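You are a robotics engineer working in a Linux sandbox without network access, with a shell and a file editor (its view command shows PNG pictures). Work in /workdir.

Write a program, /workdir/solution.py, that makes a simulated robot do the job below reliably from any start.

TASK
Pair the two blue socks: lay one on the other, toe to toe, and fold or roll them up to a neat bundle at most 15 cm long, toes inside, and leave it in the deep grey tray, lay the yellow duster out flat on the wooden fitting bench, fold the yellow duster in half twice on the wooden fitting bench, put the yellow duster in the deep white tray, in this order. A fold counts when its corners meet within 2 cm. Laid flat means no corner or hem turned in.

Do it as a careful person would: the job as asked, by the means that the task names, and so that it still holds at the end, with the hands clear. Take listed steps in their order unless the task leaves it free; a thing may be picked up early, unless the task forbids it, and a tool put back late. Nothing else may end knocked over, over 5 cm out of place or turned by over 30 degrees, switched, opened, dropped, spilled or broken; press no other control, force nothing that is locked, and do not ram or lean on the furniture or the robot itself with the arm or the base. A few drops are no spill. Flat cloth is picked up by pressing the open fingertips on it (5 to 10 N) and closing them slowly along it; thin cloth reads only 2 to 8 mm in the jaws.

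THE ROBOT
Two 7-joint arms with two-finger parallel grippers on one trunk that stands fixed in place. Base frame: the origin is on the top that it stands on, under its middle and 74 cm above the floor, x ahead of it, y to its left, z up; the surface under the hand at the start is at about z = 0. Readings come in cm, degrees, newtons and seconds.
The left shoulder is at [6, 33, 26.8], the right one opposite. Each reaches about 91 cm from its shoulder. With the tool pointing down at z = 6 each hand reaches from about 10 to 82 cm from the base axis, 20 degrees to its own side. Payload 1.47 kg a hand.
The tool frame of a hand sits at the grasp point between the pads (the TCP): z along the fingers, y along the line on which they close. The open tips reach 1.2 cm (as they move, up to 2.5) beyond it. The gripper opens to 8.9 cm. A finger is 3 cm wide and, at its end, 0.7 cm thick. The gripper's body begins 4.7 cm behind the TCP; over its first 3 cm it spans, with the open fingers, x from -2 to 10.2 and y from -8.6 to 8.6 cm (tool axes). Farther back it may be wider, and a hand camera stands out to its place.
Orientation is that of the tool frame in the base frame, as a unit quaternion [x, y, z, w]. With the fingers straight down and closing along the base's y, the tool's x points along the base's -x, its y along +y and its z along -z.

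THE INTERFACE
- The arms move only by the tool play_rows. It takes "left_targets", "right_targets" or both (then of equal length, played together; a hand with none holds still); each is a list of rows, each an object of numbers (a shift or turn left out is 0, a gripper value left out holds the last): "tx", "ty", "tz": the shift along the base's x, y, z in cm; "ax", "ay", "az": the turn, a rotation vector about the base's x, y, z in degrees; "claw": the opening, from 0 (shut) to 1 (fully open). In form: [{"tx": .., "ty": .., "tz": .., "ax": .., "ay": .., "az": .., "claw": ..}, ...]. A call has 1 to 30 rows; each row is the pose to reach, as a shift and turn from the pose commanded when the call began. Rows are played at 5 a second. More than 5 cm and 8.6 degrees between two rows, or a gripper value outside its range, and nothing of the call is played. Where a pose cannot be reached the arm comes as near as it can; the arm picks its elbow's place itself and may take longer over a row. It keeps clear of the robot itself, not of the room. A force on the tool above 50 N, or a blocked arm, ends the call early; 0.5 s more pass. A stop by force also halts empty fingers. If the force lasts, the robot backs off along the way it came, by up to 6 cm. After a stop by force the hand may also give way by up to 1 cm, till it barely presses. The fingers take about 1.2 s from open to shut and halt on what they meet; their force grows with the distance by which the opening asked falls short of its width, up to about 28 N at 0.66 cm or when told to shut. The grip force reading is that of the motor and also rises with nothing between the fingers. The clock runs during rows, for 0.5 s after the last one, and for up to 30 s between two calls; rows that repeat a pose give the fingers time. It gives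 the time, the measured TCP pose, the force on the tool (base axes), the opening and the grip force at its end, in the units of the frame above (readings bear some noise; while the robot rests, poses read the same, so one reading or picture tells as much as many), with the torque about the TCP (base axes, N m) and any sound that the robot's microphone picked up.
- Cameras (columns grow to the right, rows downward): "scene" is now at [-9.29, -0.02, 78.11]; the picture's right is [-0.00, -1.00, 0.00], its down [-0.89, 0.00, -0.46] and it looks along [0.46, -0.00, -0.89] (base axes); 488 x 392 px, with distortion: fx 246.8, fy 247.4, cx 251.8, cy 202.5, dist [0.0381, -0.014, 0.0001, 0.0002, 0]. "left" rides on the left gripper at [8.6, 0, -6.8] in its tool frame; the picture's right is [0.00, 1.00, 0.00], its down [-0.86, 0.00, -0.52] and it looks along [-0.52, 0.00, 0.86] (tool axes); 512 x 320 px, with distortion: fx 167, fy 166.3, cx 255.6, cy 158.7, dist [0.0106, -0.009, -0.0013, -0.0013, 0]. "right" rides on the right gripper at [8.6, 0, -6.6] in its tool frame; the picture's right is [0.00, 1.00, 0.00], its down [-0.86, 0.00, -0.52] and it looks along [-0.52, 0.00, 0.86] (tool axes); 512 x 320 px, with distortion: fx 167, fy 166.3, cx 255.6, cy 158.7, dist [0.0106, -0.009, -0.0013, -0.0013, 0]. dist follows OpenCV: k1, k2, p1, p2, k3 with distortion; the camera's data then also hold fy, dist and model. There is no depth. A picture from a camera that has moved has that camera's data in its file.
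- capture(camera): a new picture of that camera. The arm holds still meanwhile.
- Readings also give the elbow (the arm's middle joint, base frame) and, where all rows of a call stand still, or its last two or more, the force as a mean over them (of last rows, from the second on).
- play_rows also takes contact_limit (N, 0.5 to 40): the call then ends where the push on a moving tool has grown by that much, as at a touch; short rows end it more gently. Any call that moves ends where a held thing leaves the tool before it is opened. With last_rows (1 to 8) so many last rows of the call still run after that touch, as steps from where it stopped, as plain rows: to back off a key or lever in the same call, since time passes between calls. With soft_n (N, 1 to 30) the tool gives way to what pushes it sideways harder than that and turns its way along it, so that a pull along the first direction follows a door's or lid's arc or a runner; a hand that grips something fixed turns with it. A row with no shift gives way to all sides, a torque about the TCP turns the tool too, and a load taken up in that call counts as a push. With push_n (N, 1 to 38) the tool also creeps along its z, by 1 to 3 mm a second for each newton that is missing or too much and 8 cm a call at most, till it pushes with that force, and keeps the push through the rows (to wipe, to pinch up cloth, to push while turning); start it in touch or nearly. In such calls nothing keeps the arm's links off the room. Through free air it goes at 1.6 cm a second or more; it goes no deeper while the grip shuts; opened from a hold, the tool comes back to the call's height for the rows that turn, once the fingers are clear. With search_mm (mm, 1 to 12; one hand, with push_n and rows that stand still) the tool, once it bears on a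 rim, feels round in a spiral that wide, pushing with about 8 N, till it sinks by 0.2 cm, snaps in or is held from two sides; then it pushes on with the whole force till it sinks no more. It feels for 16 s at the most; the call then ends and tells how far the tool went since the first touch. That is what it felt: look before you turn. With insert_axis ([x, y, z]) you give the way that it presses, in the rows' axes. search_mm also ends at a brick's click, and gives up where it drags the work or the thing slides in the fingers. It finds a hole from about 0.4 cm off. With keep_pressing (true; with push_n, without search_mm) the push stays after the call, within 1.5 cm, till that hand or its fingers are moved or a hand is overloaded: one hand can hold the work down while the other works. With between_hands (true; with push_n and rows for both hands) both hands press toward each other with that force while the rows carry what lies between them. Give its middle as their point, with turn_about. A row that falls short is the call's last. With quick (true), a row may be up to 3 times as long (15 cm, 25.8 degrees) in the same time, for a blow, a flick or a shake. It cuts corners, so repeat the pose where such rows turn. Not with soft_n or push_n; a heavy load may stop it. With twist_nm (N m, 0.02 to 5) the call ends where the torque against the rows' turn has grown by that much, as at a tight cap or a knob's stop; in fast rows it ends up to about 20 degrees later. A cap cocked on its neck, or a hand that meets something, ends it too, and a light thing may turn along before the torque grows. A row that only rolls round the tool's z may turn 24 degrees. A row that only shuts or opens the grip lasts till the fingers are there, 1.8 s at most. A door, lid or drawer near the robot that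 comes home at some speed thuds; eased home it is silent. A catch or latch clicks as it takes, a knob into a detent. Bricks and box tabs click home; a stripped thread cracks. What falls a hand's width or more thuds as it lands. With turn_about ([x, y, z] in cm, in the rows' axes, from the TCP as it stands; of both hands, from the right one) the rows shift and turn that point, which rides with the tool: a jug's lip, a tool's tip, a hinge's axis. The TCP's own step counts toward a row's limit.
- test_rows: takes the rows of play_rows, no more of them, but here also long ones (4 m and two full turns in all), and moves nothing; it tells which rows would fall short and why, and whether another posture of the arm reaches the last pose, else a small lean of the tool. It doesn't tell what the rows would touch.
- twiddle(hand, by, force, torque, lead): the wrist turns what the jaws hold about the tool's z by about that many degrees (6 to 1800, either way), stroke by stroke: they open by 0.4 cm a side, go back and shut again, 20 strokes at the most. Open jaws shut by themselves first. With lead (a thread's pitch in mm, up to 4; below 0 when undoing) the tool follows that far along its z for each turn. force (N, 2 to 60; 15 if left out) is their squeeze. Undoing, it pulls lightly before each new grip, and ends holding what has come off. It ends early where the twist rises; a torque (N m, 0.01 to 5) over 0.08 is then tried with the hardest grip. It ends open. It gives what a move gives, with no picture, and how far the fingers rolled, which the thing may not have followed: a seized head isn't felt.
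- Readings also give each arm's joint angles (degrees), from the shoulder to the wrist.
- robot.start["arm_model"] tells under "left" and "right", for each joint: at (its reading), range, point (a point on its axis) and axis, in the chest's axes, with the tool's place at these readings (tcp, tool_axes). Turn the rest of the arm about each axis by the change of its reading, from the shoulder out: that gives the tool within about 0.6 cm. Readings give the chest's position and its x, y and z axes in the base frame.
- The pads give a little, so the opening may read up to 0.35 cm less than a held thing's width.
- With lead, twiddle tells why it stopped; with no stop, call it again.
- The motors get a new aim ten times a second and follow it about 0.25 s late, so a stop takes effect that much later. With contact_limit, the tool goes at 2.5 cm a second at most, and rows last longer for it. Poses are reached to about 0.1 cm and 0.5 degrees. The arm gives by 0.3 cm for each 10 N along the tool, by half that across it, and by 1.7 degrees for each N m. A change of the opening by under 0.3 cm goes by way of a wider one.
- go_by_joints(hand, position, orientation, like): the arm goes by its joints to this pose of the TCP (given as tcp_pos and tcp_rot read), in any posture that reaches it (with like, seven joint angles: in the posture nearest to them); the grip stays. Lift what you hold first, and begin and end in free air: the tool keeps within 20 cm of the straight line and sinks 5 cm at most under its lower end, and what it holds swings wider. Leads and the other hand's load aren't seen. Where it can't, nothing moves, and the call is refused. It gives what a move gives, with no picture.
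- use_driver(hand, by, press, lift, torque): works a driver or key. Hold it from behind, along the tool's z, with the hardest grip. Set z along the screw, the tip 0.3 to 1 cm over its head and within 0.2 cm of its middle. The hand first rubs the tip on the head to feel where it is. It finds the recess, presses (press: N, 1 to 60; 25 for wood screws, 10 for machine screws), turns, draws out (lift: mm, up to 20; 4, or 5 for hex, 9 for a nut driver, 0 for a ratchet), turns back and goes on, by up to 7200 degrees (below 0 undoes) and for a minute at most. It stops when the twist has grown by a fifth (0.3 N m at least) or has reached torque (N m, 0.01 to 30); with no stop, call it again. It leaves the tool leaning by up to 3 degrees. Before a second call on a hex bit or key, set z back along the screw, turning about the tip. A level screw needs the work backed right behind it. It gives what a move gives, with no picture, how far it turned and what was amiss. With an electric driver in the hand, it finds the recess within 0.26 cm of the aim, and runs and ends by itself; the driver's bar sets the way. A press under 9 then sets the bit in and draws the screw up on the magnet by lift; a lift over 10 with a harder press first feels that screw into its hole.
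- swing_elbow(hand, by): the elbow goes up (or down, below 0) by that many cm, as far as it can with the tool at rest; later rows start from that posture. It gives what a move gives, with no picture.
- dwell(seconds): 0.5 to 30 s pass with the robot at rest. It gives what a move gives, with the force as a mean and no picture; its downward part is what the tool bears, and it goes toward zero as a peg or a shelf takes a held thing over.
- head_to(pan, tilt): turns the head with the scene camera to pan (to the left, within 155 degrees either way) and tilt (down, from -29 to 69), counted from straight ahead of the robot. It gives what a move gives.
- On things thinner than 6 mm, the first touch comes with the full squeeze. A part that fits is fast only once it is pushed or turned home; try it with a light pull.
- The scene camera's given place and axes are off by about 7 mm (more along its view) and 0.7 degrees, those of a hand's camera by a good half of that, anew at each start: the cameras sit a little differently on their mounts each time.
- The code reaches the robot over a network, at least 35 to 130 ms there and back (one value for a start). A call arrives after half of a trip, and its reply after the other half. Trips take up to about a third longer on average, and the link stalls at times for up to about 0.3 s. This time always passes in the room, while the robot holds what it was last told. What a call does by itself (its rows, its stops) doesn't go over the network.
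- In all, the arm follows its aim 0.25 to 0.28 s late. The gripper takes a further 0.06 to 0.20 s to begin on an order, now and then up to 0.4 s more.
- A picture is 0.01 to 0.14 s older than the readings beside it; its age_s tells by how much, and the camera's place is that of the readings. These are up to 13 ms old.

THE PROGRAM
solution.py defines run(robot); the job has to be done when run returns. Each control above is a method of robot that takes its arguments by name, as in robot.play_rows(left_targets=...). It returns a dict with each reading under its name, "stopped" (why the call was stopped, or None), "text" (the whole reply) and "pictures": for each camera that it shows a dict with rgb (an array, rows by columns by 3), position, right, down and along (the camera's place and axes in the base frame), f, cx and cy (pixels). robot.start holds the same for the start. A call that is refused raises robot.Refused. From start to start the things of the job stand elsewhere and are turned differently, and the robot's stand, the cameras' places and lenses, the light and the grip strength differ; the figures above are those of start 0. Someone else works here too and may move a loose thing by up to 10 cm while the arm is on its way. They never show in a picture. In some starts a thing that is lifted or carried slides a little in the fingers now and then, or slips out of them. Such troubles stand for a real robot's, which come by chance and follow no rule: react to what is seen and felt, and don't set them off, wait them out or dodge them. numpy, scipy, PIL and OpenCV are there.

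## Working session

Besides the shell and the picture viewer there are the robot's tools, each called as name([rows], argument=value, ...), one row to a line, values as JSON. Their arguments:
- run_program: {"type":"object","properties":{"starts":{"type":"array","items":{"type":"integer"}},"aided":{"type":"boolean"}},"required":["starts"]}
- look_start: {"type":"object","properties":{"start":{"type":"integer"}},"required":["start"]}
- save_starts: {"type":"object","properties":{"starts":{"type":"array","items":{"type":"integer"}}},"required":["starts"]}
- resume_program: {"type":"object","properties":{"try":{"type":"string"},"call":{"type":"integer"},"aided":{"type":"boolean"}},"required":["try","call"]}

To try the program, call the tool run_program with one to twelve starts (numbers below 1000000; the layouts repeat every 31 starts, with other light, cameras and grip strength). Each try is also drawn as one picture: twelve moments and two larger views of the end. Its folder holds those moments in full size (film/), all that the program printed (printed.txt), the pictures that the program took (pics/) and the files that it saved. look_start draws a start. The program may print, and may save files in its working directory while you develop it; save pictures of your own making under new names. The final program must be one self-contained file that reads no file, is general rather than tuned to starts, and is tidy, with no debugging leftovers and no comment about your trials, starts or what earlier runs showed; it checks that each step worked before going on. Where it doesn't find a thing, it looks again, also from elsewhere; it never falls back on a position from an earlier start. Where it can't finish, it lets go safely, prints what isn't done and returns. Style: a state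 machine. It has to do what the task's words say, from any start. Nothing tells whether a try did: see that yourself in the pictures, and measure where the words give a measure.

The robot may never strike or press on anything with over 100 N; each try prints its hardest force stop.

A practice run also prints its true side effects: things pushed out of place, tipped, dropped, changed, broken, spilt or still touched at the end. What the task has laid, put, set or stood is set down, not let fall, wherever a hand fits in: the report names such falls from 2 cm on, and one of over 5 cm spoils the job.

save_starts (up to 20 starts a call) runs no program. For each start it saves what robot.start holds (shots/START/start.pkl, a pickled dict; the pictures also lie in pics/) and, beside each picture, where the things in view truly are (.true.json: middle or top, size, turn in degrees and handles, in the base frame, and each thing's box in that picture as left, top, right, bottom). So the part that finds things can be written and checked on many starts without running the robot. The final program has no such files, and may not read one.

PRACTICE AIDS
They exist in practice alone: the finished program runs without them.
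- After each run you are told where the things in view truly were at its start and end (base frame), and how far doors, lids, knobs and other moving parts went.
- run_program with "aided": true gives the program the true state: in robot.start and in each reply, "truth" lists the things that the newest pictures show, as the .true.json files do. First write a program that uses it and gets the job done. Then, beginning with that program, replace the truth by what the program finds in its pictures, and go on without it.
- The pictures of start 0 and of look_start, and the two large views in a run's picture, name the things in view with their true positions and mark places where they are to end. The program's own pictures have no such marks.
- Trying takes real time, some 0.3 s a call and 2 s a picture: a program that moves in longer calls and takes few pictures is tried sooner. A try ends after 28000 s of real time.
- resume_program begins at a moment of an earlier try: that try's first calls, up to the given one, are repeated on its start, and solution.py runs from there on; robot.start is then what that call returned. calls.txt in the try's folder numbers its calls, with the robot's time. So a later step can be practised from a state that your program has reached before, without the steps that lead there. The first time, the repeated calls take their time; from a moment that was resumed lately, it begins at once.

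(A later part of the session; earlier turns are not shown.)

```bash
cd /workdir; cat src/e_job.py src/z_run.py
```

```text
# --------------------------------------------------------------------------------------------
# The job
# --------------------------------------------------------------------------------------------

PANS = (-70.0, 70.0, 0.0)
COLOUR = {"socks": is_blue, "duster": is_yellow}
BUNDLE_LENGTH = 15.0
FLAT_AREA = 780.0           # the least that the duster covers when nothing of it is turned in
PEEL_INSET, PEEL_PRESS, PEEL_HEIGHT = 2.8, 0.25, 24.0
FRESH_STARTS = 3            # how often a badly folded duster is opened again
ATTEMPTS = {"survey": 3, "draw_sock": 5, "lay_out_sock": 4, "stack_socks": 4, "fold_toes": 3, "fold_heels": 3, "stow_socks": 4,
            "drag_duster": 14, "spread_duster": 12, "fold_in_half": 6, "fold_in_quarter": 6, "stow_duster": 6, "peel_duster": 10}
SETBACKS = 15
STEPS = ("pairing the socks", "folding the socks to a bundle", "leaving the bundle in the grey tray", "laying the duster out flat",
         "folding the duster in half", "folding it in half again", "putting it in the white tray")


class Job:
    """The state machine. Each state returns the next one. The states that act are followed by an
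    inspection, which judges from a new picture how far the work has really come."""

    def __init__(self, robot):
        self.arms = Arms(robot)
        self.room = None
        self.inspection = self.survey
        self.done = 0           # how many of the steps have been seen to be done
        self.flaws = []         # what was left short of what is asked
        self.places = {}        # the box round each cloth where it is expected
        self.shapes = []        # the patches of the cloth that was looked at last
        self.sock_area = self.sock_length = None
        self.stack = None
        self.leg = None         # direction from the socks' heels to their cuffs
        self.sites = self.spread = None
        self.corners = []       # of the duster, to take it by
        self.hem = self.side = None     # the laid-out duster's measures along its first crease and across it
        self.folds = []         # the direction in which each of its folds went
        self.second = None      # the direction in which the second is to go
        self.areas = []         # that it covered after each attempt to open it
        self.fresh_starts = 0

    # Finding things ---------------------------------------------------------------------------

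    def patches(self, view, name, around, half=45.0):
        return [shape for shape in cloth_in(view, COLOUR[name], around, half=half) if self.room.bench.distance(shape.centre) < 3.0]

    def find(self, name):
        """The patches of a cloth, all of it in view of a hand's camera."""
        place = self.places[name]
        for _ in range(4):
            shapes = self.patches(self.arms.look(replace(place, size=place.size + 5.0)), name, place.centre)
            if not shapes:
                place = self.search(name)
                continue
            outline = np.vstack([shape.outline for shape in shapes])
            place = self.places[name] = Box.around(outline)
            if all(shape.whole for shape in shapes):
                return shapes
            cut = np.vstack([shape.outline[shape.unseen] for shape in shapes])
            place = Box.around(np.vstack([outline, cut + 8.0 * direction(cut - place.centre)]))
        raise Setback(f"no clear view of the {name}")

    def search(self, name, views=()):
        """Roughly where a cloth is: from the head's pictures, else from a hand that goes over the bench."""
        bench = self.room.bench
        if not views:
            self.arms.travel({})
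            views = [self.arms.scene(pan) for pan in PANS]
        tiles = (self.arms.look(Box(bench.centre + unit(bench.angle) * along, bench.angle, np.array([30.0, 50.0])))
                 for along in (45.0, -45.0, 15.0, -15.0))
        for group in chain([views], ([tile] for tile in tiles)):
            outlines = [shape.outline for view in group for shape in self.patches(view, name, bench.centre, 80.0)]
            if outlines:
                return Box.around(np.vstack(outlines))
        raise Setback(f"the {name} cannot be found")

    def find_trays(self, views=()):
        """Looks at the places where the bench has not been seen bare until both trays are found."""
        found, grid = [], Grid(self.room.bench.centre, 80.0, 1.0)
        unseen = Room(self.room.bench).free(grid.points) > 0
        reachable = np.max([self.room.margin(hand, Pose(grid.points, 1.0, heading(grid.points - SHOULDER[hand][:2]),
                                                        direction(grid.points - SHOULDER[hand][:2]) * lean))
                            for hand in HANDS for lean in (-25.0, 0.0, 25.0)], axis=0) > 0
        for _ in range(10):
            for view in views:
                surfaces = Surfaces(view, grid, 0.0)
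                unseen &= ~ndimage.binary_opening(surfaces.wood | surfaces.cloth)
            spot = grid.points.reshape(-1, 2)[(ndimage.distance_transform_edt(unseen) * np.where(reachable, 1.0, 0.3)).argmax()]
            views = [self.arms.look(Box(spot, 0.0, np.full(2, TRAY_SIDE)))]
            unseen &= norm(grid.points - spot) > 3.0
            for whiteness, tray in trays_in(views[0], self.room.bench, spot):
                if norm(tray.centre - spot) < 16.0 and all(norm(tray.centre - known.centre) > 12.0 for _, known in found):
                    found.append((whiteness, tray))
                    unseen &= tray.distance(grid.points) > 1.0
            if len(found) >= 2:
                found.sort(key=lambda entry: entry[0])
                self.room.trays = {"grey": found[0][1], "white": found[-1][1]}
                return
        raise Setback("the trays cannot be found")

    def find_tray(self, name):
        """Looks at a tray again, which someone may have moved."""
        for _ in range(3):
            old = self.room.trays[name]
            view = self.arms.look(replace(old, size=old.size + 4.0))
            trays = [tray for whiteness, tray in trays_in(view, self.room.bench, old.centre)
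                     if norm(tray.centre - old.centre) < 14.0 and whiteness * (1 if name == "white" else -1) > -1.0]
            if not trays:
                self.find_trays()
                continue
            tray = self.room.trays[name] = min(trays, key=lambda tray: norm(tray.centre - old.centre))
            if norm(tray.centre - old.centre) < 3.0:
                return tray
        raise Setback(f"no clear view of the {name} tray")

    def in_tray(self, name):
        return self.find_tray(name).distance(self.shapes[0].outline).max() < 0.8

    # Handling ---------------------------------------------------------------------------------

    def reach_for(self, name, shape, grips, opening):
        """Brings the hands over their grips; returns the grips as corrected by a close look."""
        self.arms.travel(grips, {hand: opening for hand in grips})
        shifts = {hand: shift_since(shape, self.arms.picture(hand), COLOUR[name], grip.xy) for hand, grip in grips.items()}
        if any(shift is None for shift in shifts.values()):
            raise Setback(f"the {name} moved")
        return {hand: grip.shifted(shifts[hand]) for hand, grip in grips.items()}

    def take(self, name, shape, grips, opening, top=1.0, press=PRESS):
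        grips = self.reach_for(name, shape, grips, opening)
        self.arms.pinch(grips, top, press)
        return grips

    def take_edge(self, name, flap, hand, grip, inward):
        self.arms.scoop(self.reach_for(name, self.shapes[0], {hand: grip}, flap.opening), inward, flap)

    def trail(self, hand, path):
        """Takes a pinched sock along a hanging path and lets it go."""
        for part, step in ((path[:4], 3.5), (path[4:5], 2.0), (path[5:], 2.5)):
            self.arms.glide({hand: part}, step)
            self.arms.check_hold([hand])
        self.arms.let_go([hand], TOE_JAWS)

    def fold_over(self, name, flap, edge, inward, place):
        """Carries the layers at an edge over to a place."""
        _, hand, grip, goal = plan_flap(self.room, flap, edge, inward, place)
        self.take_edge(name, flap, hand, grip, inward)
        self.arms.glide({hand: fold_path(self.arms.pose(hand), goal, flap.height, flap.lean)}, 2.0)
        self.arms.check_hold([hand])
        self.arms.open_from(hand, inward if flap.lean > 10 else -inward, flap.jaws)
        pose = self.arms.pose(hand)
        back = -pose.axes()[2] * 4.0
        self.arms.glide({hand: [pose.shifted(back[:2], back[2]), replace(pose.shifted(back[:2], 9.0), lean=np.zeros(2))]}, 2.0)

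    def stow(self, name, flap, inward, tray_name):
        """Takes a folded cloth by an edge and lays it in a tray; returns the angle by which it was turned."""
        size, tray = self.shapes[0].extent(inward), self.room.trays[tray_name]
        hanging = size[0] - flap.bite
        _, hand, grip, side = plan_stow(self.room, flap, self.shapes[0].end(-inward), inward, size, tray)
        self.take_edge(name, flap, hand, grip, inward)
        upright = replace(self.arms.pose(hand), lean=np.zeros(2))
        self.arms.glide({hand: [upright.shifted(inward * 0.2 * up, up) for up in (2.0, max(hanging + 3.0, CLEAR))]}, 1.5)
        for _ in range(3):
            _, place, lying = plan_place(self.room, hand, tray, flap, size, side)
            path = lay_path(place, lying, hanging)
            self.arms.travel({hand: replace(path[0], z=hanging + TRAY_HEIGHT + 4.0)})
            self.arms.check_hold([hand])
            if not tray_gone(self.arms.picture(hand), tray):
                self.places[name] = tray
                self.arms.glide({hand: path}, 1.2)
                self.arms.open_from(hand, lying, flap.jaws)
                self.arms.glide({hand: [self.arms.pose(hand).shifted(up=up) for up in (4.0, 10.0)]}, 2.0)
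                return heading(lying) - heading(inward)
            tray = self.find_tray(tray_name)
        raise Setback(f"the {tray_name} tray is not where it was seen")

    def put_down(self):
        """Sets whatever the hands hold down on the bench, and lets go."""
        shut = [hand for hand in HANDS if self.arms.holds(hand)]
        holding = [hand for hand in shut if self.arms.width(hand) > EMPTY]
        with suppress(Setback):
            if len(holding) == 1 and self.arms.pose(holding[0]).z > CLEAR:
                pose = self.arms.pose(holding[0])
                self.arms.travel({holding[0]: plan_rest(self.room, holding[0], pose.xy, pose.z)})
        with suppress(Setback):
            if holding:
                self.arms.feel({hand: self.room.within_reach(hand, replace(self.arms.pose(hand), z=1.5)) for hand in holding}, 0.5, 4.0)
        with suppress(Setback):
            if shut:
                self.arms.let_go(shut, 4.5)

    # States: the survey and the socks ---------------------------------------------------------

    def survey(self):
        views = [self.arms.scene(pan) for pan in PANS]
        bench = bench_in(views)
        if bench is None:
            raise Setback("the bench cannot be found")
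        self.room = self.arms.room = Room(bench)
        for view in views:
            view.balance(bench)
        self.arms.travel({})
        self.places = {name: self.search(name, views) for name in COLOUR}
        self.find_trays(views)
        return self.inspect_socks

    def inspect_socks(self):
        self.inspection = self.inspect_socks
        self.shapes = self.find("socks")
        singles = (self.shapes if len(self.shapes) > 1 else self.shapes[0].cut_at_notches())[:2]
        area, length = sum(shape.area for shape in self.shapes), self.shapes[0].box.size[0]
        if self.stack is None:
            self.sock_area, self.sock_length = area / 2, max(single.box.size[0] for single in singles)
        if len(self.shapes) > 1 or area > 1.25 * self.sock_area or length > self.sock_length + 3.0:
            self.done = 0
            if len(singles) < 2 or any(single.area < 0.8 * self.sock_area or single.box.size[0] < 0.85 * self.sock_length for single in singles):
                return self.lay_out_sock
            self.stack = plan_stack(self.room, [Sock(single) for single in singles])
            return self.draw_sock if self.stack.cramped(self.room) else self.stack_socks
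        self.done = 1
        if length > 0.8 * self.sock_length:
            return self.fold_toes
        stowed = length < TRAY_SIDE and self.in_tray("grey")
        if length > BUNDLE_LENGTH + 2.0 and not stowed:
            return self.fold_heels
        self.done = 2
        if not stowed:
            return self.stow_socks
        if length > BUNDLE_LENGTH + 0.5:
            self.flaws.append(f"the socks' bundle is {length:.0f} cm long")
        self.done = 3
        return self.inspect_duster

    def draw_sock(self):
        """Draws a sock's toe away from a tray, so that the hand fits in."""
        sock, lean, other = self.stack.cramped(self.room)[0]
        hand, grip, shift = plan_draw(self.room, sock, lean, other)
        grip = self.take("socks", sock.shape, {hand: grip}, TOE_JAWS)[hand]
        self.arms.glide({hand: [grip.shifted(up=1.5), grip.shifted(shift, 1.5), grip.shifted(shift, 0.8)]}, 1.2)
        self.arms.let_go([hand], TOE_JAWS + 1.0)
        return self.inspect_socks

    def lay_out_sock(self):
        """Takes a sock that lies crumpled or askew by its farthest end, and lays it out beside the other again."""
        if self.stack is None:
            raise Setback("the two socks cannot be told apart")
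        distance = self.stack.lower.shape.distance
        shape = max(self.shapes, key=lambda shape: distance(shape.outline).max())
        end = shape.outline[distance(shape.outline).argmax()]
        inward = direction(shape.points[norm(shape.points - end) < 7.0].mean(axis=0) - end)
        hand, grip, path = plan_lay_out(self.room, end, inward, self.stack.upper)
        self.take("socks", shape, {hand: grip}, TOE_JAWS, 2.5)
        self.places["socks"] = Box.around(np.vstack([self.stack.upper.shape.outline, self.stack.lower.shape.outline]))
        self.trail(hand, path)
        return self.inspect_socks

    def stack_socks(self):
        plan = self.stack
        grip = self.take("socks", plan.upper.shape, {plan.hand: plan.grip}, TOE_JAWS)[plan.hand]
        self.leg = plan.lower.leg
        self.trail(plan.hand, plan.path(grip))
        self.places["socks"] = plan.lower.shape.box
        return self.inspect_socks

    def fold_toes(self):
        pair = Sock(self.shapes[0], self.leg)
        self.leg = pair.leg
        place = pair.cuff - pair.leg * TOES_SHORT + left_of(pair.leg) * pair.heel_side * TOES_ASIDE
        self.fold_over("socks", TOES, pair.toe, direction(place - pair.toe), place)
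        self.places["socks"] = Box((pair.bend + pair.cuff) / 2, heading(pair.leg), np.array([24.0, 12.0]))
        return self.inspect_socks

    def fold_heels(self):
        shape = self.shapes[0]
        leg = self.leg = unit(wrap(shape.box.angle, heading(self.leg), 180.0))
        self.fold_over("socks", HEELS, shape.end(-leg), leg, shape.end(leg))
        return self.inspect_socks

    def stow_socks(self):
        self.leg = turned(self.leg, self.stow("socks", BUNDLE, self.leg, "grey"))
        return self.inspect_socks

    # States: the duster -----------------------------------------------------------------------

    def inspect_duster(self):
        self.inspection = self.inspect_duster
        self.shapes = self.find("duster")
        shape = self.shapes[0]
        self.corners = square_corners(shape)
        if self.corners and shape.area > FLAT_AREA and shape.box.size[1] > 0.9 * shape.box.size[0]:
            self.done, self.folds, self.areas = 4, [], []
            return self.fold_in_half
        stowed = shape.area < TRAY_SIDE ** 2 and self.in_tray("white") if len(self.folds) == 2 else False
        if len(self.folds) == 2 and self.fold_counts(shape, 1):
            self.folds.pop()
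        if self.folds and (self.fold_counts(shape, len(self.folds)) or self.accept(shape)):
            self.done = 4 + len(self.folds) + stowed
            return None if stowed else self.stow_duster if len(self.folds) == 2 else self.fold_in_quarter
        self.done = 3
        self.corners = shape.corners()
        self.areas.append(shape.area)
        stuck = len(self.areas) > 2 and max(self.areas[-2:]) < 1.08 * self.areas[-3]
        if self.folds or stuck or self.room.trays["white"].distance(shape.centre) < 0:
            return self.peel_duster
        self.sites = self.sites or Sites(self.room)
        self.spread = plan_spread(self.room, self.sites, self.corners)
        return self.spread_duster if self.spread else self.drag_duster

    def fold_counts(self, shape, folds):
        """Whether the duster's outline is that of so many good folds."""
        over = unit(wrap(shape.box.angle, heading(self.folds[0]), 90.0))
        expected = np.array([self.side / 2 + 0.4, self.hem / folds + 0.5 * folds])
        return np.abs(shape.extent(over) - expected).max() < 1.3 and shape.area > 0.88 * shape.box.size.prod()

    def accept(self, shape):
        """When no fresh start is left, a fold that is out is noted and kept."""
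        if self.fresh_starts < FRESH_STARTS or shape.area > 1.3 * self.hem * self.side / 2 ** len(self.folds):
            return False
        self.flaws.append("the duster's corners may be more than 2 cm apart")
        return True

    def peel_duster(self):
        """Opens a doubled duster: lifts its top layer alone, from a little inside a corner."""
        shape = self.shapes[0]
        corners = [corner for corner in self.corners if all((corner.xy - shape.centre) @ over > 0 for over in self.folds)] or self.corners
        self.fresh_starts += bool(self.folds)
        self.folds, self.areas = [], []
        self.pull([replace(corner, xy=corner.xy + corner.inward * PEEL_INSET) for corner in corners], 4.0, PEEL_PRESS, PEEL_HEIGHT)
        return self.inspect_duster

    def drag_duster(self):
        """Pulls the duster along by a corner, which opens it and shows its other corners."""
        self.pull(self.corners, 2.0, PRESS, 6.0)
        return self.inspect_duster

    def pull(self, corners, top, press, height):
        plans = [(plan_drag(self.room, corner), corner) for corner in corners]
        _, hand, grip, end = best((score + 8 * corner.quality() - 8 * (corner.quality() < 0.02), *plan) for (score, *plan), corner in plans)
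        grip = self.take("duster", self.shapes[0], {hand: grip}, CORNER_JAWS, top, press)[hand]
        length, way = norm(end.xy - grip.xy), direction(end.xy - grip.xy)
        self.places["duster"] = Box(end.xy - 14.0 * way, heading(way), np.array([34.0, 26.0]))
        pull = [replace(end, xy=grip.xy + way * along, z=height) for along in (10.0, max(length - 0.8 * height, 11.0))]
        self.arms.glide({hand: [grip.shifted(up=height / 2), *pull, end]}, 3.5)
        self.arms.let_go([hand], CORNER_JAWS + 0.5)

    def spread_duster(self):
        """Holds the duster up by two corners, draws its hem taut and trails it onto the bench."""
        plan = self.spread
        grips = self.take("duster", self.shapes[0], plan.grips, CORNER_JAWS, 1.5)
        self.places["duster"] = Box(plan.centre, heading(plan.ahead), np.full(2, SIDE))
        self.arms.glide(plan.carry(grips), 3.5)
        self.arms.check_hold(HANDS)
        self.arms.feel({hand: self.room.within_reach(hand, pose) for hand, pose in plan.hanging(SIDE + 4.0).items()}, 0.2, 2.5)
        gap = norm(self.arms.pose("left").xy - self.arms.pose("right").xy) - 0.4
        self.arms.glide({hand: [pose] for hand, pose in plan.hanging(gap).items()}, 2.5)
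        self.arms.glide(plan.lay(gap), 2.5)
        self.arms.let_go(HANDS, CORNER_JAWS + 0.5)
        return self.inspect_duster

    def fold_in_half(self):
        shape = self.shapes[0]
        over, grips, goals = plan_first_fold(self.room, self.corners)
        hem = direction(grips["left"].xy - grips["right"].xy)
        self.hem, self.side = shape.extent(hem)
        half = self.places["duster"] = Box(shape.centre + over * self.side / 4, heading(hem), np.array([self.hem, self.side / 2]))
        _, self.second = best((plan_flap(self.room, HALVED, half.centre - way * self.hem / 2, way, half.centre + way * self.hem / 2)[0], way)
                              for way in (hem, -hem))
        self.arms.scoop(self.reach_for("duster", shape, grips, FLAT.opening), over, FLAT)
        self.folds = [over]
        paths = {hand: fold_path(self.arms.pose(hand), goals[hand] + SKEW * self.second, FLAT.height) for hand in HANDS}
        self.arms.glide({hand: [pose.shifted(-0.3 * SIGN[hand] * hem) for pose in path[:-1]] + path[-1:] for hand, path in paths.items()}, 2.5)
        self.arms.let_go(HANDS, FLAT.jaws)
        return self.inspect_duster

    def fold_in_quarter(self):
        shape = self.shapes[0]
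        over, aside = unit(wrap(shape.box.angle, heading(self.second), 180.0)), self.folds[0] * HALVED.aside
        self.folds.append(over)
        self.fold_over("duster", HALVED, shape.end(-over) + aside, over, shape.end(over) + aside)
        self.places["duster"] = Box(shape.centre + 7.0 * over, shape.box.angle, np.full(2, SIDE / 2))
        return self.inspect_duster

    def stow_duster(self):
        """Gathers a ridge in the middle of the duster, carries it by that, and draws it flat again in the tray."""
        shape, tray = self.shapes[0], self.room.trays["white"]
        plans = [(*plan_middle(self.room, hand, shape.box, 1.0), hand) for hand in HANDS]
        _, grip, hand = best((score + plan_middle(self.room, hand, tray, 1.4)[0], grip, hand) for score, grip, hand in plans)
        self.take("duster", shape, {hand: grip}, GATHER_JAWS, 3.0, GATHER_PRESS)
        self.arms.glide({hand: [self.arms.pose(hand).shifted(up=up) for up in (2.0, CLEAR + 2.0)]}, 1.5)
        for _ in range(3):
            place = plan_middle(self.room, hand, tray, 1.4)[1]
            self.arms.travel({hand: replace(place, z=CLEAR + 2.0)})
            self.arms.check_hold([hand])
            if not tray_gone(self.arms.picture(hand), tray):
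                self.places["duster"] = tray
                self.folds = [turned(over, place.turn - grip.turn) for over in self.folds]
                height = self.arms.touch({hand: place}, 3.5)[hand]
                self.arms.set_jaws({hand: replace(place, z=height - GATHER_PRESS / 2)}, GATHER_JAWS)
                self.arms.glide({hand: [replace(place, z=z) for z in (4.0, CLEAR)]}, 2.0)
                return self.inspect_duster
            tray = self.find_tray("white")
        raise Setback("the white tray is not where it was seen")


def run(robot):
    job = Job(robot)
    state, attempts, setbacks = job.survey, Counter(), []
    while state:
        name = state.__name__
        attempts[name] += 1
        if attempts[name] > ATTEMPTS.get(name, np.inf) or len(setbacks) > SETBACKS:
            print(f"Giving up at {name}." + (f" Last setback: {setbacks[-1]}." if setbacks else ""))
            break
        try:
            state = state()
            job.arms.leeway = 0.0
        except (Setback, ValueError) as setback:
            setbacks.append(setback)
            if isinstance(setback, NoWay) and state == job.inspection:
                job.arms.leeway = min(job.arms.leeway + 1.0, 3.0)
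            job.put_down()
            state = job.inspection
    undone = [*STEPS[job.done:], *dict.fromkeys(job.flaws)]
    print("Not done: " + "; ".join(undone) + "." if undone else "The job is done.")
```

```bash
cd /workdir; cat src/b_vision.py
```

```text
# --------------------------------------------------------------------------------------------
# Pictures
# --------------------------------------------------------------------------------------------

BENCH_SIZE = np.array([134.0, 78.0])
WOOD = np.array([1.21, 1.0, 0.733])     # the bench's red, green and blue in neutral light


class Grid:
    """A square raster on a level plane; rows run along x and columns along y."""

    def __init__(self, centre, half, cell):
        self.cell = cell
        self.origin = np.asarray(centre, float) - half
        steps = np.arange(int(2 * half / cell) + 1) * cell
        self.points = np.stack(np.meshgrid(self.origin[0] + steps, self.origin[1] + steps, indexing="ij"), -1)

    def sample(self, values, xy, outside=0.0):
        index = np.moveaxis((np.asarray(xy, float) - self.origin) / self.cell, -1, 0)
        flat = ndimage.map_coordinates(values.astype(np.float32), index.reshape(2, -1), order=1, cval=outside)
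        return flat.reshape(index.shape[1:])

    def blobs(self, mask, least_area):
        """The connected parts of a mask, largest first."""
        labels, count = ndimage.label(mask)
        areas = np.bincount(labels.ravel(), minlength=count + 1)[1:] * self.cell ** 2
        return [labels == i + 1 for i in np.argsort(-areas) if areas[i] >= least_area]

    def outline(self, mask, spacing):
        """Evenly spaced points anticlockwise round a blob."""
        contours = cv2.findContours(mask.astype(np.uint8), cv2.RETR_EXTERNAL, cv2.CHAIN_APPROX_NONE)[0]
        points = self.origin + max(contours, key=len)[:, 0, ::-1] * self.cell
        points = ndimage.gaussian_filter1d(points, 1.2, axis=0, mode="wrap")
        if cross(points, np.roll(points, -1, axis=0)).sum() < 0:
            points = points[::-1]
        loop = np.vstack([points, points[:1]])
        run = np.r_[0.0, np.cumsum(norm(np.diff(loop, axis=0)))]
        marks = np.linspace(0, run[-1], max(int(run[-1] / spacing), 8), endpoint=False)
        return np.stack([np.interp(marks, run, loop[:, k]) for k in range(2)], -1)


class View:
    """One picture with the place of its camera."""

    def __init__(self, picture):
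        self.rgb = np.asarray(picture["rgb"], np.float32)
        self.position = np.array(picture["position"], float)
        self.axes = np.array([picture["right"], picture["down"], picture["along"]], float)
        self.focal = np.array([picture["f"], picture.get("fy", picture["f"])], float)
        self.middle = np.array([picture["cx"], picture["cy"]], float)
        self.lens = np.array(picture.get("dist", np.zeros(5)), float)
        self.blocked = np.zeros(self.rgb.shape[:2], bool)

    def project(self, points):
        local = (np.asarray(points, float) - self.position) @ self.axes.T
        depth = np.maximum(local[..., 2], 1e-3)
        x, y = local[..., 0] / depth, local[..., 1] / depth
        k1, k2, p1, p2, k3 = self.lens
        r2 = np.minimum(x * x + y * y, 4.5)
        gain = 1 + r2 * (k1 + r2 * (k2 + r2 * k3))
        bent = np.stack([x * gain + 2 * p1 * x * y + p2 * (r2 + 2 * x * x),
                         y * gain + p1 * (r2 + 2 * y * y) + 2 * p2 * x * y], -1)
        return np.where(local[..., 2:] > 0.5, np.clip(bent * self.focal + self.middle, -1e4, 1e4), -1e4)

    def from_above(self, grid, z):
        """The colours of a level plane as seen from above, and where that plane is in view."""
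        points = np.dstack([grid.points, np.full(grid.points.shape[:2], z)])
        pixels = self.project(points).astype(np.float32)
        colours = cv2.remap(cv2.GaussianBlur(self.rgb, (0, 0), 0.6), pixels, None, cv2.INTER_LINEAR)
        seen = cv2.remap((~self.blocked).astype(np.float32), pixels, None, cv2.INTER_LINEAR) > 0.99
        return colours + 4.0, seen

    def balance(self, bench):
        """Takes the colour cast out of the picture, judged by the bench's wood."""
        grid = Grid(bench.centre, 80.0, 1.0)
        colours, seen = self.from_above(grid, 0.0)
        tint = colours / colours[..., 1:2] / WOOD
        wood = seen & (bench.distance(grid.points) < -2.0) & (np.abs(np.log(tint)) < [0.13, 1.0, 0.2]).all(axis=-1)
        if wood.sum() > 100:
            self.rgb = ((self.rgb + 4.0) / np.median(tint[wood], axis=0) - 4.0).astype(np.float32)

    def block(self, balls):
        """Marks the parts of the picture that balls cover."""
        canvas = self.blocked.astype(np.uint8)
        for centre, radius in zip(balls.centres, balls.radii):
            ray = direction(centre - self.position)
            side = direction(np.cross(ray, self.axes[1]))
            pixels = self.project(centre + 1.05 * radius * unit(np.arange(0.0, 360.0, 30.0)) @ [side, np.cross(ray, side)])
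            if pixels.min() > -1e4:
                cv2.fillConvexPoly(canvas, cv2.convexHull(pixels.round().astype(np.int32)), 1)
        self.blocked = canvas > 0

    def block_fingers(self, tcp, rotation, opening):
        """Marks the parts of a hand camera's picture that its own gripper covers."""
        canvas = np.zeros(self.blocked.shape, np.uint8)
        end = finger_length(opening)
        for side in (-1, 1):
            corners = [[x, side * (opening / 2 + y), z] for x in (-1.7, 1.7)
                       for y, z in ((-0.15, end + 0.15), (1.1, end + 0.15), (-0.3, -4.7), (4.4, -4.7), (2.0, end - 2.5))]
            pixels = self.project(tcp + rotation.apply(corners))
            cv2.fillConvexPoly(canvas, cv2.convexHull(pixels.round().astype(np.int32)), 1)
        canvas[int(self.project(tcp + rotation.apply([2.0, 0.0, -4.4]))[1]):] = 1
        self.blocked = canvas > 0

    def mount_error(self, tcp, rotation):
        """How far a hand camera sits from its given place, in tool axes, judged by where its open
        fingertips appear. None if they do not stand out from what is behind them."""
        def expected(error):
            marks = []
            for side in (-1, 1):
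                near = self.project(tcp + rotation.apply([1.43, side * (OPEN / 2 + 0.49), 1.2] - error))
                far = self.project(tcp + rotation.apply([-1.0, side * OPEN / 2, 1.2] - error))
                marks += [near[0], near[1], far[0]]
            return np.array(marks)

        found = []
        for side, (u, v, _) in zip((-1, 1), expected(np.zeros(3)).round().astype(int).reshape(2, 3)):
            window = cv2.GaussianBlur(self.rgb[v - 16:v + 44, u - 28:u + 28].max(axis=2), (0, 0), 0.6)
            window = cv2.resize(window, None, fx=4, fy=4, interpolation=cv2.INTER_CUBIC)
            dark, light = np.percentile(window, [12, 60])
            labels, _ = ndimage.label(window < (dark + light) / 2)
            if light < 1.6 * dark or not labels[-1].any():
                return None
            rows, columns = np.nonzero(labels == np.bincount(labels[-1])[1:].argmax() + 1)
            innermost = columns.max() + 1 if side < 0 else columns.min()
            found += [(columns[rows < rows.min() + 10].mean() + 0.5) / 4 + u - 28.5,
                      rows.min() / 4 + v - 16.5, innermost / 4 + u - 28.5]
        fit = least_squares(lambda error: expected(error) - found, np.zeros(3))
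        return fit.x if np.abs(fit.fun).max() < 1.5 and norm(fit.x) < 2.0 else None


def is_yellow(colours):
    red, green, blue = np.moveaxis(colours, -1, 0)
    fair = (green > 1.9 * blue) & (red < 1.55 * green) & (red > green) & (red > 35)
    return ndimage.binary_propagation(fair & (green > 2.25 * blue), mask=fair)


def is_blue(colours):
    red, green, blue = np.moveaxis(colours, -1, 0)
    sure = (blue > 1.42 * red) & (blue > 1.17 * green) & (blue > 30)
    sure = ndimage.binary_opening(sure, iterations=2)
    return ndimage.binary_dilation(sure, iterations=4, mask=blue > red)


@dataclass
class Corner:
    """A corner of an outline."""
    xy: np.ndarray
    inward: np.ndarray      # along its bisector
    angle: float
    legs: tuple             # how far the outline runs straight before and after it
    blunt: float            # how far the outline stays from the point
    index: int

    def quality(self):
        """Near 1 for a sharp right angle with straight sides, as a cloth's own corner has."""
        sides = np.clip(np.array(self.legs) / 6.0, 0.0, 1.0) ** 0.7
        return float(np.exp(-((self.angle - 88) / 20) ** 2 - (max(self.blunt - 0.3, 0.0) / 0.45) ** 2) * sides.prod())


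class Shape:
    """A patch of cloth as seen from above."""
    SPACING = 0.2           # of the outline's points
    SPAN = 9                # points to either side over which an angle is taken

    def __init__(self, grid, mask, seen):
        self.grid, self.mask, self.seen = grid, ndimage.binary_fill_holes(mask), seen
        self.points = grid.points[self.mask]
        self.area = len(self.points) * grid.cell ** 2
        self.centre = self.points.mean(axis=0)
        self.outline = grid.outline(self.mask, self.SPACING)
        self.unseen = grid.sample(ndimage.binary_erosion(seen, iterations=3), self.outline) < 0.5
        self.whole = not self.unseen.any()
        self.box = Box.around(self.outline)

    def cut_at_notches(self):
        """The patches that it falls into when it is cut between its two sharpest notches."""
        angles = self.angles()
        notches = np.nonzero(angles == ndimage.maximum_filter1d(angles, 25, mode="wrap"))[0]
        ends = self.outline[notches[np.argsort(-angles[notches])[:2]]]
        ends = (ends + 0.5 * direction(ends - ends.mean(axis=0)) - self.grid.origin) / self.grid.cell
        mask = cv2.line(self.mask.astype(np.uint8), *map(tuple, ends[[0, -1], ::-1].round().astype(int).tolist()), 0, 2)
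        return [Shape(self.grid, blob, self.seen) for blob in self.grid.blobs(mask > 0, 25.0)]

    def distance(self, xy):
        """How far points are outside it; below zero inside."""
        cells = ndimage.distance_transform_edt(~self.mask) - ndimage.distance_transform_edt(self.mask)
        return self.grid.sample(cells * self.grid.cell, xy, outside=50.0)

    def end(self, outward):
        """Where the outline crosses the line that leads outward from the middle."""
        along, across = turned(self.points - self.centre, -heading(outward)).T
        return self.centre + outward * along[np.abs(across) < 1.5].max()

    def extent(self, along):
        """Its length along a direction and its width across that."""
        return np.ptp(turned(self.outline, -heading(along)), axis=0)

    def arc(self, index, start, end):
        """The outline from start to end cm after the point with this index."""
        first, last = round(start / self.SPACING), round(end / self.SPACING)
        step = 1 if last >= first else -1
        return self.outline[(index + np.arange(first, last + step, step)) % len(self.outline)]

    def straight_run(self, index, sign):
        length = 2.0
        while length < 40:
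            points = self.arc(index, sign * 0.7, sign * (length + 0.5))
            middle, along = fit_line(points)
            if np.abs(cross(points - middle, along)).max() > 0.2 + 0.01 * length:
                break
            length += 0.5
        return length

    def angles(self):
        """The inner angle at each point of the outline."""
        before, after = (np.roll(self.outline, shift, axis=0) - self.outline for shift in (self.SPAN, -self.SPAN))
        return (heading(before) - heading(after)) % 360

    def corners(self, widest=140.0):
        angles, span = self.angles(), self.SPAN
        sharpest = angles == ndimage.minimum_filter1d(angles, 2 * span + 1, mode="wrap")
        hidden = ndimage.maximum_filter1d(self.unseen.astype(int), 2 * span + 1, mode="wrap") > 0
        found = []
        for i in np.nonzero(sharpest & (angles < widest) & ~hidden)[0]:
            legs = [self.straight_run(i, sign) for sign in (-1, 1)]
            back, ahead = (fit_line(self.arc(i, sign * 0.7, sign * min(max(leg - 0.5, 2.0), 4.5)))
                           for sign, leg in zip((-1, 1), legs))
            point = meet(back, ahead)
            blunt = float(norm(self.arc(i, -1.5, 1.5) - point).min())
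            found.append(Corner(point if blunt < 0.7 else self.outline[i], direction(back[1] + ahead[1]),
                                (heading(back[1]) - heading(ahead[1])) % 360, tuple(legs), blunt, int(i)))
        return found


def cloth_in(view, colour, around, z=0.3, half=34.0, least_area=25.0):
    """The patches of a colour within a square on the bench, largest first."""
    grid = Grid(around, half, 0.1)
    colours, seen = view.from_above(grid, z)
    return [Shape(grid, blob, seen) for blob in grid.blobs(colour(colours) & seen, least_area)]


def shift_since(shape, view, colour, near):
    """How far a shape's outline round a point is out in a newer picture; None if it is not there."""
    grid = Grid(near, 9.0, 0.1)
    colours, seen = view.from_above(grid, 0.3)
    mask = ndimage.binary_opening(colour(colours) & seen, iterations=2)
    distance = ndimage.distance_transform_edt(~(mask & ndimage.binary_dilation(seen & ~mask))) * grid.cell
    points = shape.outline[norm(shape.outline - near) < norm(shape.outline - near).min() + 3.5]
    points = points[grid.sample(ndimage.binary_erosion(seen, iterations=6), points) > 0.5]
    if len(points) < 10 or not mask.any():
        return None
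    shifts = Grid(np.zeros(2), 1.5, 0.1).points.reshape(-1, 2)
    misfit = np.minimum(grid.sample(distance, points + shifts[:, None], 1.0), 1.0).mean(axis=1)
    best = (misfit + 0.06 * norm(shifts)).argmin()
    return shifts[best] if misfit[best] < 0.5 else None


def square_corners(shape):
    """The corners, in order, of a patch that has four square corners and straight sides; else None."""
    corners = sorted(sorted(shape.corners(), key=Corner.quality)[-4:], key=lambda corner: corner.index)
    if not shape.whole or len(corners) < 4 or min(corner.quality() for corner in corners) < 0.45:
        return None
    points = np.array([corner.xy for corner in corners])
    sides = np.roll(points, -1, axis=0) - points
    dents = cross(direction(sides)[:, None], shape.outline - points[:, None]).min(axis=0)
    return corners if np.abs(dents).max() < 1.3 else None


class Sock:
    """The middle line of a sock, or of two that lie on each other: from the toe by the bend to the cuff."""

    def __init__(self, shape, toward_cuff=None):
        self.shape, box = shape, shape.box
        along, across = box.local(shape.points).T
        marks = np.linspace(-1, 1, 15) * max(box.size[0] / 2 - 5.0, 1.0)
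        slices = [across[np.abs(along - mark) < 0.5] for mark in marks]
        line = box.centre + turned(np.c_[marks, [piece.mean() for piece in slices]], box.angle)
        halves = fit_line(line[5::-1]), fit_line(line[-6:])
        self.bend = meet(*halves) if abs(cross(halves[0][1], halves[1][1])) > 0.4 else line[7]
        ends = []
        for _, outward in halves:
            out = (shape.points - self.bend) @ outward
            blunt = np.sum(out > out.max() - 2.5) if toward_cuff is None else outward @ toward_cuff
            ends.append((blunt, outward, self.bend + outward * out.max()))
        (_, self.foot, self.toe), (_, self.leg, self.cuff) = sorted(ends, key=lambda end: end[0])
        self.chord = direction(self.cuff - self.toe)
        self.heel_side = np.sign(cross(self.chord, self.bend - self.toe))      # 1 on the chord's left
        self.length = norm(self.toe - self.bend) + norm(self.cuff - self.bend)
        self.width = max(np.ptp(piece) for piece in slices)

    def on_foot(self, back, aside):
        """The point that lies so far back from the toe, and so far from the middle line toward the sole."""
        return self.toe - self.foot * back - left_of(self.foot) * self.heel_side * aside


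class Surfaces:
    """Where a level plane in a picture shows cloth, wood, or something grey or white."""

    def __init__(self, view, grid, z):
        colours, seen = view.from_above(grid, z)
        self.cloth = seen & (is_yellow(colours) | is_blue(colours))
        bare = seen & ~self.cloth & (colours.max(axis=-1) > 30)
        self.warmth = np.log(colours[..., 0] / colours[..., 2])
        self.brightness = colours[..., 1]
        self.wood = bare & (self.warmth > np.percentile(np.r_[self.warmth[bare], 0.5], 88) - 0.3)
        self.plain = bare & ~self.wood


def bench_in(views):
    """The rectangle of the wooden top that the robot stands on, from the head's pictures. It is
    fitted to the wood's edges together with the error in the camera's mounting."""
    grid = Grid((20.0, 10.0), 115.0, 0.5)
    woods = [ndimage.binary_opening(Surfaces(view, grid, 0.0).wood, iterations=3) for view in views]
    parts = grid.blobs(ndimage.binary_dilation(np.any(woods, axis=0), iterations=4), 3000.0)
    if not parts:
        return None
    rough = Box.around(grid.points[parts[0] & np.any(woods, axis=0)])
    rays = []
    for view, wood in zip(views, woods):
        edge = grid.points[ndimage.binary_dilation(~wood) & wood & ndimage.binary_erosion(view.from_above(grid, 0.0)[1], iterations=3)]
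        edge = edge[np.abs(rough.distance(edge)) < 9.0][::3]
        rays.append((np.c_[edge, np.zeros(len(edge))] - view.position) @ view.axes.T)

    def misfit(x, tolerance):
        bench, shift, twist = Box(x[:2], x[2], BENCH_SIZE), x[3:6], Rotation.from_rotvec(x[6:], degrees=True)
        parts = [x[3:] * tolerance * 0.4] * 8
        for view, local in zip(views, rays):
            origin, ray = view.position + shift @ view.axes, twist.apply(local) @ view.axes
            parts.append(bench.distance(origin[:2] - ray[:, :2] * origin[2] / ray[:, 2:]))
        return np.concatenate(parts)

    x = np.r_[rough.centre, rough.angle, np.zeros(6)]
    for tolerance in (4.0, 2.0, 1.0):
        x = least_squares(misfit, x, loss="arctan", f_scale=tolerance, args=(tolerance,)).x
    return Box(x[:2], x[2], BENCH_SIZE)


def tray_gone(view, tray):
    """Whether a picture shows the bench's wood where a tray should be."""
    grid = Grid(tray.centre, 30.0, 0.4)
    wood = ndimage.binary_opening(Surfaces(view, grid, TRAY_HEIGHT).wood, iterations=2)
    return np.sum(wood & (tray.distance(grid.points) < -1.5)) * grid.cell ** 2 > 12.0


def trays_in(view, bench, around):
    """The trays that a hand's picture shows near a point, each as (how white it is, its rim)."""
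    grid = Grid(around, 42.0, 0.4)
    rim, foot = Surfaces(view, grid, TRAY_HEIGHT), Surfaces(view, grid, 0.0)
    on_bench = bench.distance(grid.points) < 1.0
    plain = rim.plain & on_bench & ~foot.wood
    inside = (plain - 3.0 * rim.wood - 0.7 * foot.wood - 1.0 * ~on_bench).astype(np.float32)
    outside = (rim.wood | foot.wood).astype(np.float32)
    offsets, trays = Grid(np.zeros(2), 18.0, grid.cell).points, []
    for _ in range(2):
        fits = []
        for angle in np.arange(0.0, 90.0, 2.5):
            beyond = Box(np.zeros(2), angle, np.full(2, TRAY_SIDE)).distance(offsets)
            score = sum(cv2.filter2D(values, -1, part.astype(np.float32), borderType=cv2.BORDER_CONSTANT)
                        for values, part in ((inside, beyond < 0), (outside, (beyond >= 0) & (beyond < 1.6))))
            fits.append((score.max(), Box(grid.points.reshape(-1, 2)[score.argmax()], angle, np.full(2, TRAY_SIDE))))
        tray = max(fits, key=lambda fit: fit[0])[1]
        within = tray.distance(grid.points) < -0.5
        if plain[within].mean() < max(0.5 * (~rim.cloth[within]).mean(), 0.15) or rim.wood[within].mean() > 0.05:
            break
        near, floor = rim.wood & (tray.distance(grid.points) < 12.0), plain & (tray.distance(grid.points) < -2.0)
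        brighter = np.percentile(rim.brightness[floor], 70) / np.median(rim.brightness[near])
        warmer = np.median(rim.warmth[floor]) - np.median(rim.warmth[near])
        trays.append(((brighter - 1.28) / 0.2 + (warmer + 0.51) / 0.05, tray))
        inside[within] = -3.0
    return trays
```

```bash
cd /workdir; cat dev/build.sh dev/tail.py dev/hooks.py dev/e16.py; cat dev/t_dry.py
```

```text
#!/bin/bash
cd /workdir; cat src/[a-z]_*.py "$@" > solution.py; python -m py_compile solution.py && wc -l solution.py


# ---- development aids ----
import os, time
np.set_printoptions(precision=2, suppress=True, linewidth=200)
START = int(os.getcwd().split('start')[-1].split('_')[0])
def log(*a):
    with open('log.txt','a') as f: print(*a,file=f)
class Spy:
    def __init__(s, robot):
        s.r=robot; s.start=robot.start; s.Refused=robot.Refused; s.n=0; s.truth=robot.start.get('truth'); s.t=0
    def __getattr__(s,name):
        def call(**k):
            t=time.time(); r=getattr(s.r,name)(**k); s.n+=1; s.t=r.get('time_s',s.t)
            hs=[h for h in HANDS if h+'_targets' in k or k.get('hand')==h]
            n=max([len(k.get(h+'_targets',[])) for h in HANDS])
            log(f"[{s.n}] {name} {n or ''} r{time.time()-t:.0f} t{r.get('time_s','')} {(r.get('stopped') or '')[:90]} {' '.join(r.get('pictures',{}))}", *[f"{h[0]} {r.get(h+'_tcp_pos')} F{r.get(h+'_ft_force')} w{r.get(h+'_gripper_width')} g{r.get(h+'_gripper_force')} E{np.round(r.get(h+'_elbow',0)).astype(int).tolist()} J{np.round(r.get(h+'_joint angles',0)).astype(int).tolist()} M{r.get(h+'_wrist_torque')}".replace(', ',',') for h in hs])
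            if name=='go_by_joints': log('     like',np.round(k['like']).astype(int).tolist())
            s.live=r.get('truth')
            if name=='capture' and isinstance(r.get('truth'),list):
                s.truth=r['truth']
                for t in r['truth']:
                    if 'own_corners' in t and t['name'][:4] in WATCH: log('     T',t['name'][:4],t['own_corners'],'top',t['top_z'],'open',t['lies_open'])
            return r
        return call
WATCH=['blue','yell']
_pic=Arms.picture
def _picture(self,camera):
    v=_pic(self,camera); v.tag=f'{self.robot.n:03d}'
    import pickle; os.makedirs('views',exist_ok=True)
    pickle.dump(dict(v.__dict__,rgb=np.clip(v.rgb+0.5,0,255).astype(np.uint8),blocked=np.packbits(v.blocked)),open(f'views/{v.tag}_{camera}_{NOTE[0]}.pkl','wb')); return v
Arms.picture=_picture
NOTE=['']
def note(t): NOTE[0]=t; log('==',t)
real_run=globals().get('run')
def run(robot):
    import traceback
    r=Spy(robot); log('start',START,time.ctime())
    try: main(r)
    except Exception as e: log(traceback.format_exc()); print('EXC',repr(e)[:100])
    log('end',time.ctime())
def V(*a): return np.array(a,float)

def true_room(T):
    b=[t for t in T if 'bench' in t['name']][0]; R=Room(Box(V(*b['top'][:2]),b['yaw'],V(134,78)))
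    for t in T:
        if 'tray' in t['name']: R.trays[t['name'].split()[1]]=Box(V(*t.get('centre',t.get('top'))[:2]),t['yaw'],V(21,20))
    return R

import traceback, json
LAST=['']; FORCE=[None]; PEEK=[True]
STAGE={'stack_socks':1,'fold_toes':2,'fold_heels':3,'stow_socks':4,'fold_in_half':1,'fold_in_quarter':2,'stow_duster':3}
def hook(name):
    f=getattr(Job,name)
    def g(J):
        if name.startswith('inspect'): note(f'{name}{STAGE.get(LAST[0],0) if (name[8:]=="socks")==("sock" in LAST[0] or LAST[0] in("fold_toes","fold_heels")) else 0}')
        else: note(name); LAST[0]=name
        t=time.process_time()
        try: nxt=f(J)
        except Exception as e:
            log('SETBACK',e)
            if not isinstance(e,Setback): log(traceback.format_exc())
            raise
        log('CPU %.1f'%(time.process_time()-t))
        if name=='survey' and 'truth' in J.arms.robot.start:
            R=known_room()[0]; log('ROOM',J.room.wall_offsets-R.wall_offsets,[(k,round(float(norm(t.centre-R.trays[k].centre)),1)) for k,t in J.room.trays.items() if k in R.trays])
        if name=='inspect_duster' and J.spread and nxt==J.spread_duster: log('SPREAD',J.spread.centre,heading(J.spread.ahead),J.spread.height)
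        if name.startswith('inspect') and FORCE[0]: nxt=FORCE[0](J,nxt)
        return nxt
    g.__name__=name; setattr(Job,name,g)
for _n in [*ATTEMPTS,'inspect_socks','inspect_duster']: hook(_n)
_find=Job.find
def find(J,name):
    S=_find(J,name)
    if name=='duster' and J.folds: log('AX',(S[0].box.centre.round(1).tolist(),round(float(S[0].box.angle),1),round(float(heading(J.folds[-1])),1),round(float(heading(J.folds[0])),1),round(float(J.hem),1),round(float(J.side),1)))
    log('SEEN',[(round(s.area),s.box.size.round(1).tolist(),round(float(norm(s.outline[::3,None]-s.outline[::3]).max()),1)) for s in S]); return S
Job.find=find
_ft=Job.find_tray
def find_tray(J,name):
    old=NOTE[0]; NOTE[0]='tray'
    try: t=_ft(J,name)
    finally: NOTE[0]=old
    log('TRAY',name,t.centre.round(1),t.angle); return t
Job.find_tray=find_tray
_scoop,_open=Arms.scoop,Arms.open_from
def peek(): return PEEK[0] and any(k in NOTE[0] for k in('stow_duster','quarter','test'))
def scoop(A,grips,*a):
    _scoop(A,grips,*a); log('HELD',*[A.width(h) for h in grips])
    if peek(): A.picture(next(iter(grips)))
def open_from(A,hand,*a):
    if peek(): A.picture(hand)
    _open(A,hand,*a)
    if peek(): A.picture(hand)
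Arms.scoop,Arms.open_from=scoop,open_from
def setvar(v):
    log('VAR',v)
    for k,x in v.items():
        if isinstance(x,dict): globals()[k].__dict__.update(x)
        else: globals()[k]=x
def known_room():
    o=json.load(open('/workdir/dev/rooms.json'))[str(START%31)]; B=lambda b:Box(V(*b[0]),b[1],V(*b[2]))
    R=Room(B(o['bench'])); R.trays={k:B(t) for k,t in o['trays'].items()}; return R,Box(V(*o['duster']),0.,V(24,24))
def true_corners(r): return V(*[t for t in r.truth if 'duster' in t['name']][0]['own_corners'])
def main(r):
    import json
    Q=eval(open('/workdir/dev/plan.txt').read())[START]
    setvar(Q.pop(0)); global FRESH_STARTS
    FRESH_STARTS=99
    for k in ATTEMPTS: ATTEMPTS[k]+=3
    quarters=[0]
    def force(J,nxt):
        if nxt==J.fold_in_quarter and Q and 'REDO1' in Q[0]:
            del Q[0]['REDO1']; log('FORCED restart from half'); J.hem=99; return J.inspect_duster
        if nxt==J.fold_in_half and quarters[0]:
            if not Q or r.t>800: return None
            setvar(Q.pop(0)); quarters[0]=0
        if nxt==J.fold_in_quarter: quarters[0]=1
        if nxt==J.stow_duster and globals().get('REDO2'):
            globals()['REDO2']=0; log('FORCED restart from quarter'); J.hem=99; return J.inspect_duster
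        if nxt is None and Q and r.t<680: return J.lift_out_duster
        if nxt and r.t>950 or (quarters[0] and not Q and nxt in(J.lift_out_duster,J.drag_duster,J.spread_duster)): return None
        return nxt
    FORCE[0]=force; real_run(r)
exec(open('/workdir/dev/fake.py').read())
import time,traceback
shift_since=lambda *a:np.zeros(2); tray_gone=lambda *a:False
def poly(P):
    g=Grid(P.mean(0),30.,0.1); m=np.zeros(g.points.shape[:2],np.uint8); cv2.fillPoly(m,[((P-g.origin)/0.1).round().astype(np.int32)[:,::-1]],1); return Shape(g,m>0,np.ones_like(m,bool))
def things(l,name):
    out={}
    for k in [l]+[x for x in map(int,os.listdir('/workdir/shots')) if x%31==l and x!=l]:
        for c in('scene','left','right'):
            for t in json.load(open(f'/workdir/shots/{k}/pics/000_{c}.true.json'))['things']:
                if name in t['name']: out[tuple(np.round(np.array(t['centre'][:2])/2))]=np.array(t['own_corners'])[:,:2]
    return list(out.values())
def fit(A,B):
    a,b=A.mean(0),B.mean(0); U,_,V=np.linalg.svd((A-a).T@(B-b)); return lambda P:(P-a)@(U@V)+b
v=pv(views(0,'*inspect_socks0*','028')[0]); S0=cloth_in(v,is_blue,v.position[:2],half=45.); T0=things(0,'sock')[0]; S0=min(S0,key=lambda s:norm(s.centre-T0.mean(0)))
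if os.environ.get('SW'): Room.best_swivel=lambda s,h:float(os.environ['SW'])*(h=='right')
_clear=Arms.clear
def clear(A,hand,Q,alone):
    ok=_clear(A,hand,Q,alone); who=sys._getframe(1).f_code.co_name
    if not ok.all() and os.environ.get('V') and (who!='safe_rows' or not ok[0]):
        a=Arm.at_joints(hand,Q); g=A.room.off_walls(a); d=g-np.minimum(A.room.off_walls(A.arm(hand))-.2,-.6); i,b=np.unravel_index(d.argmin(),d.shape); gap=a.gap(A.arm(OTHER[hand]))
        P=Arm.at_joints(hand,Q[i]).pose(0.)
        print('   ',who,[sys._getframe(k).f_code.co_name for k in range(2,6)][-3:],hand,f'rows{len(Q)} first{ok.argmin()} worst{i} ball{b} {g[i,b]:.1f} nominal{A.room.off_walls(A.room.arm(hand,P))[b]:.1f} other{gap.min():.1f} sw{A.arm(hand).swivel():.0f}>{a.swivel()[i]:.0f}',A.joints(hand)[:4].round(),Q[i,:4].round(),P.xy.round(),round(P.z),P.lean.round(),"O",A.pose(OTHER[hand]).xy.round(),A.joints(OTHER[hand]).round(),A.room.arm(hand,P).gap(A.room.idle[OTHER[hand]]).round(1),round(A.pose(hand).roll(hand)))
    return ok
Arms.clear=clear
_se=Arms.set_elbow
def se(A,h): n=A.robot.swings; _se(A,h); A.robot.elbows=getattr(A.robot,'elbows',0)+A.robot.swings-n
Arms.set_elbow=se
_feel=Arms.feel
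def feel(A,goals,step,force):
    if len(goals)==2 and step==0.2:
        g0=norm(A.pose('left').xy-A.pose('right').xy); g1=norm(goals['left'].xy-goals['right'].xy); goals={h:A.pose(h).toward(g,max((27.6-g0)/(g1-g0),0.01)) for h,g in goals.items()}
    return _feel(A,goals,step,force)
Arms.feel=feel
_pf=plan_flap
def plan_flap(*a):
    p=_pf(*a)
    if p[0]<float(os.environ.get('F',-3)) and os.environ.get('V'):
        R,f=a[:2]; h,g,goal=p[1:]; rows=Pose.stacked(R.rows({h:g},{h:fold_path(g,goal,f.height,f.lean)},4.)[h]); arm=R.arm(h,rows)
        print('    flap',round(p[0],1),h,g.xy.round(),goal.round(),'rims %.1f lim %.1f wall %.1f robot %.1f idle %.1f'%(R.off_rims(replace(g,lean=a[3]*8),f.opening),arm.limits.min(),R.off_walls(arm).min(),R.off_robot(arm).min(),arm.gap(R.idle[OTHER[h]]).min()),R.home['right'].xy.round(),R.home['right'].swivel)
    return p
for l in list(map(int,sys.argv[1:])) or range(31):
    r=Fake(l,False); J=Job(r); R=J.room=J.arms.room=r.room=layout(l); A=J.arms; A.travel({}); A.picture=lambda c:None; out=[]; cpu=time.time()
    def find_tray(n): A.look(replace(R.trays[n],size=R.trays[n].size+4)); return R.trays[n]
    J.find_tray=find_tray
    def step(name,sh,only=None):
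        def find(n): b=Box.around(np.vstack([s.outline for s in sh])); A.look(replace(b,size=b.size+5)); return sh
        J.find=find; r.worst={}; nm='look'
        try:
            nxt=getattr(J,'inspect_'+name)(); nm=nxt and nxt.__name__
            if nxt and not nm.startswith('insp'): nxt()
            bad={k:x for k,x in r.worst.items() if x<{'wall':-.3,'clear':-1,'range':2}[k]}
            if bad: out.append(f'{nm} {bad}'.replace("'",''))
            return nm
        except Setback as e: out.append(f'{nm} !{e}'); J.put_down(); return nm
    for k in('white','grey'): R.trays.setdefault(k,Box(R.bench.centre+unit(R.bench.angle)*-52,0.,np.full(2,20.)))
    socks=[poly(fit(T0,T)(S0.outline)) for T in things(l,'sock')[:2]]
    if len(socks)==2:
        if step('socks',socks)=='draw_sock':
            try: J.stack_socks()
            except Setback as e: out.append(f'stack !{e}'); J.put_down()
        if J.stack:
            low=J.stack.lower; J.leg=low.leg; step('socks',[low.shape])
            for L in(22.,12.): step('socks',[poly(Box(low.cuff-low.leg*L/2,heading(low.leg),np.array([L,10.])).corners())])
            step('socks',[poly(Box(R.trays['grey'].centre,R.trays['grey'].angle,np.array([12,10.])).corners())])
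    else: out.append('NOSOCKS')
    fs=sorted(f for f in glob.glob('/workdir/runs/0[23]*/views/*inspect_duster0*') if int(f.split('start')[1].split('/')[0])%31==l); seq=[]
    for f in fs[::max(len(fs)//5,1)][:5]:
        v=pv(f); sh=J.patches(v,'duster',v.position[:2])
        if sh and sh[0].whole: J.folds=[]; J.areas=[]; seq.append(step('duster',sh))
    if not fs:
        v=pv(views(0,'*inspect_duster0*','028')[0]); sh=cloth_in(v,is_yellow,v.position[:2],half=45.)[0]; step('duster',[poly(sh.outline-sh.centre+R.duster['centre'][:2])])
    J.sites=J.sites or Sites(R); i=J.sites.score.argmax(); sp=J.spread or Spread(0,0,J.sites.centre[i],J.sites.ahead[i],J.sites.across[i]); J.folds=[]
    for c,a in((sp.centre,sp.ahead),(J.sites.centre[i],J.sites.ahead[i])):
        step('duster',[poly(Box(c,heading(a),np.array([28.2,29.8])).corners())])
        if not J.folds: out.append('NOFOLD'); continue
        step('duster',[poly(replace(J.places['duster'],size=np.array([J.hem+.5,J.side/2+.4])).corners())])
        if len(J.folds)<2: continue
        step('duster',[poly(Box(J.places['duster'].centre,heading(J.folds[0]),np.array([J.side/2+.4,J.hem/2+1])).corners())])
    print(l,int(R.swivel['right']),f'cpu{time.time()-cpu:.0f} sw{r.swings} el{getattr(r,"elbows",0)}',' | '.join(out),flush=True)
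```

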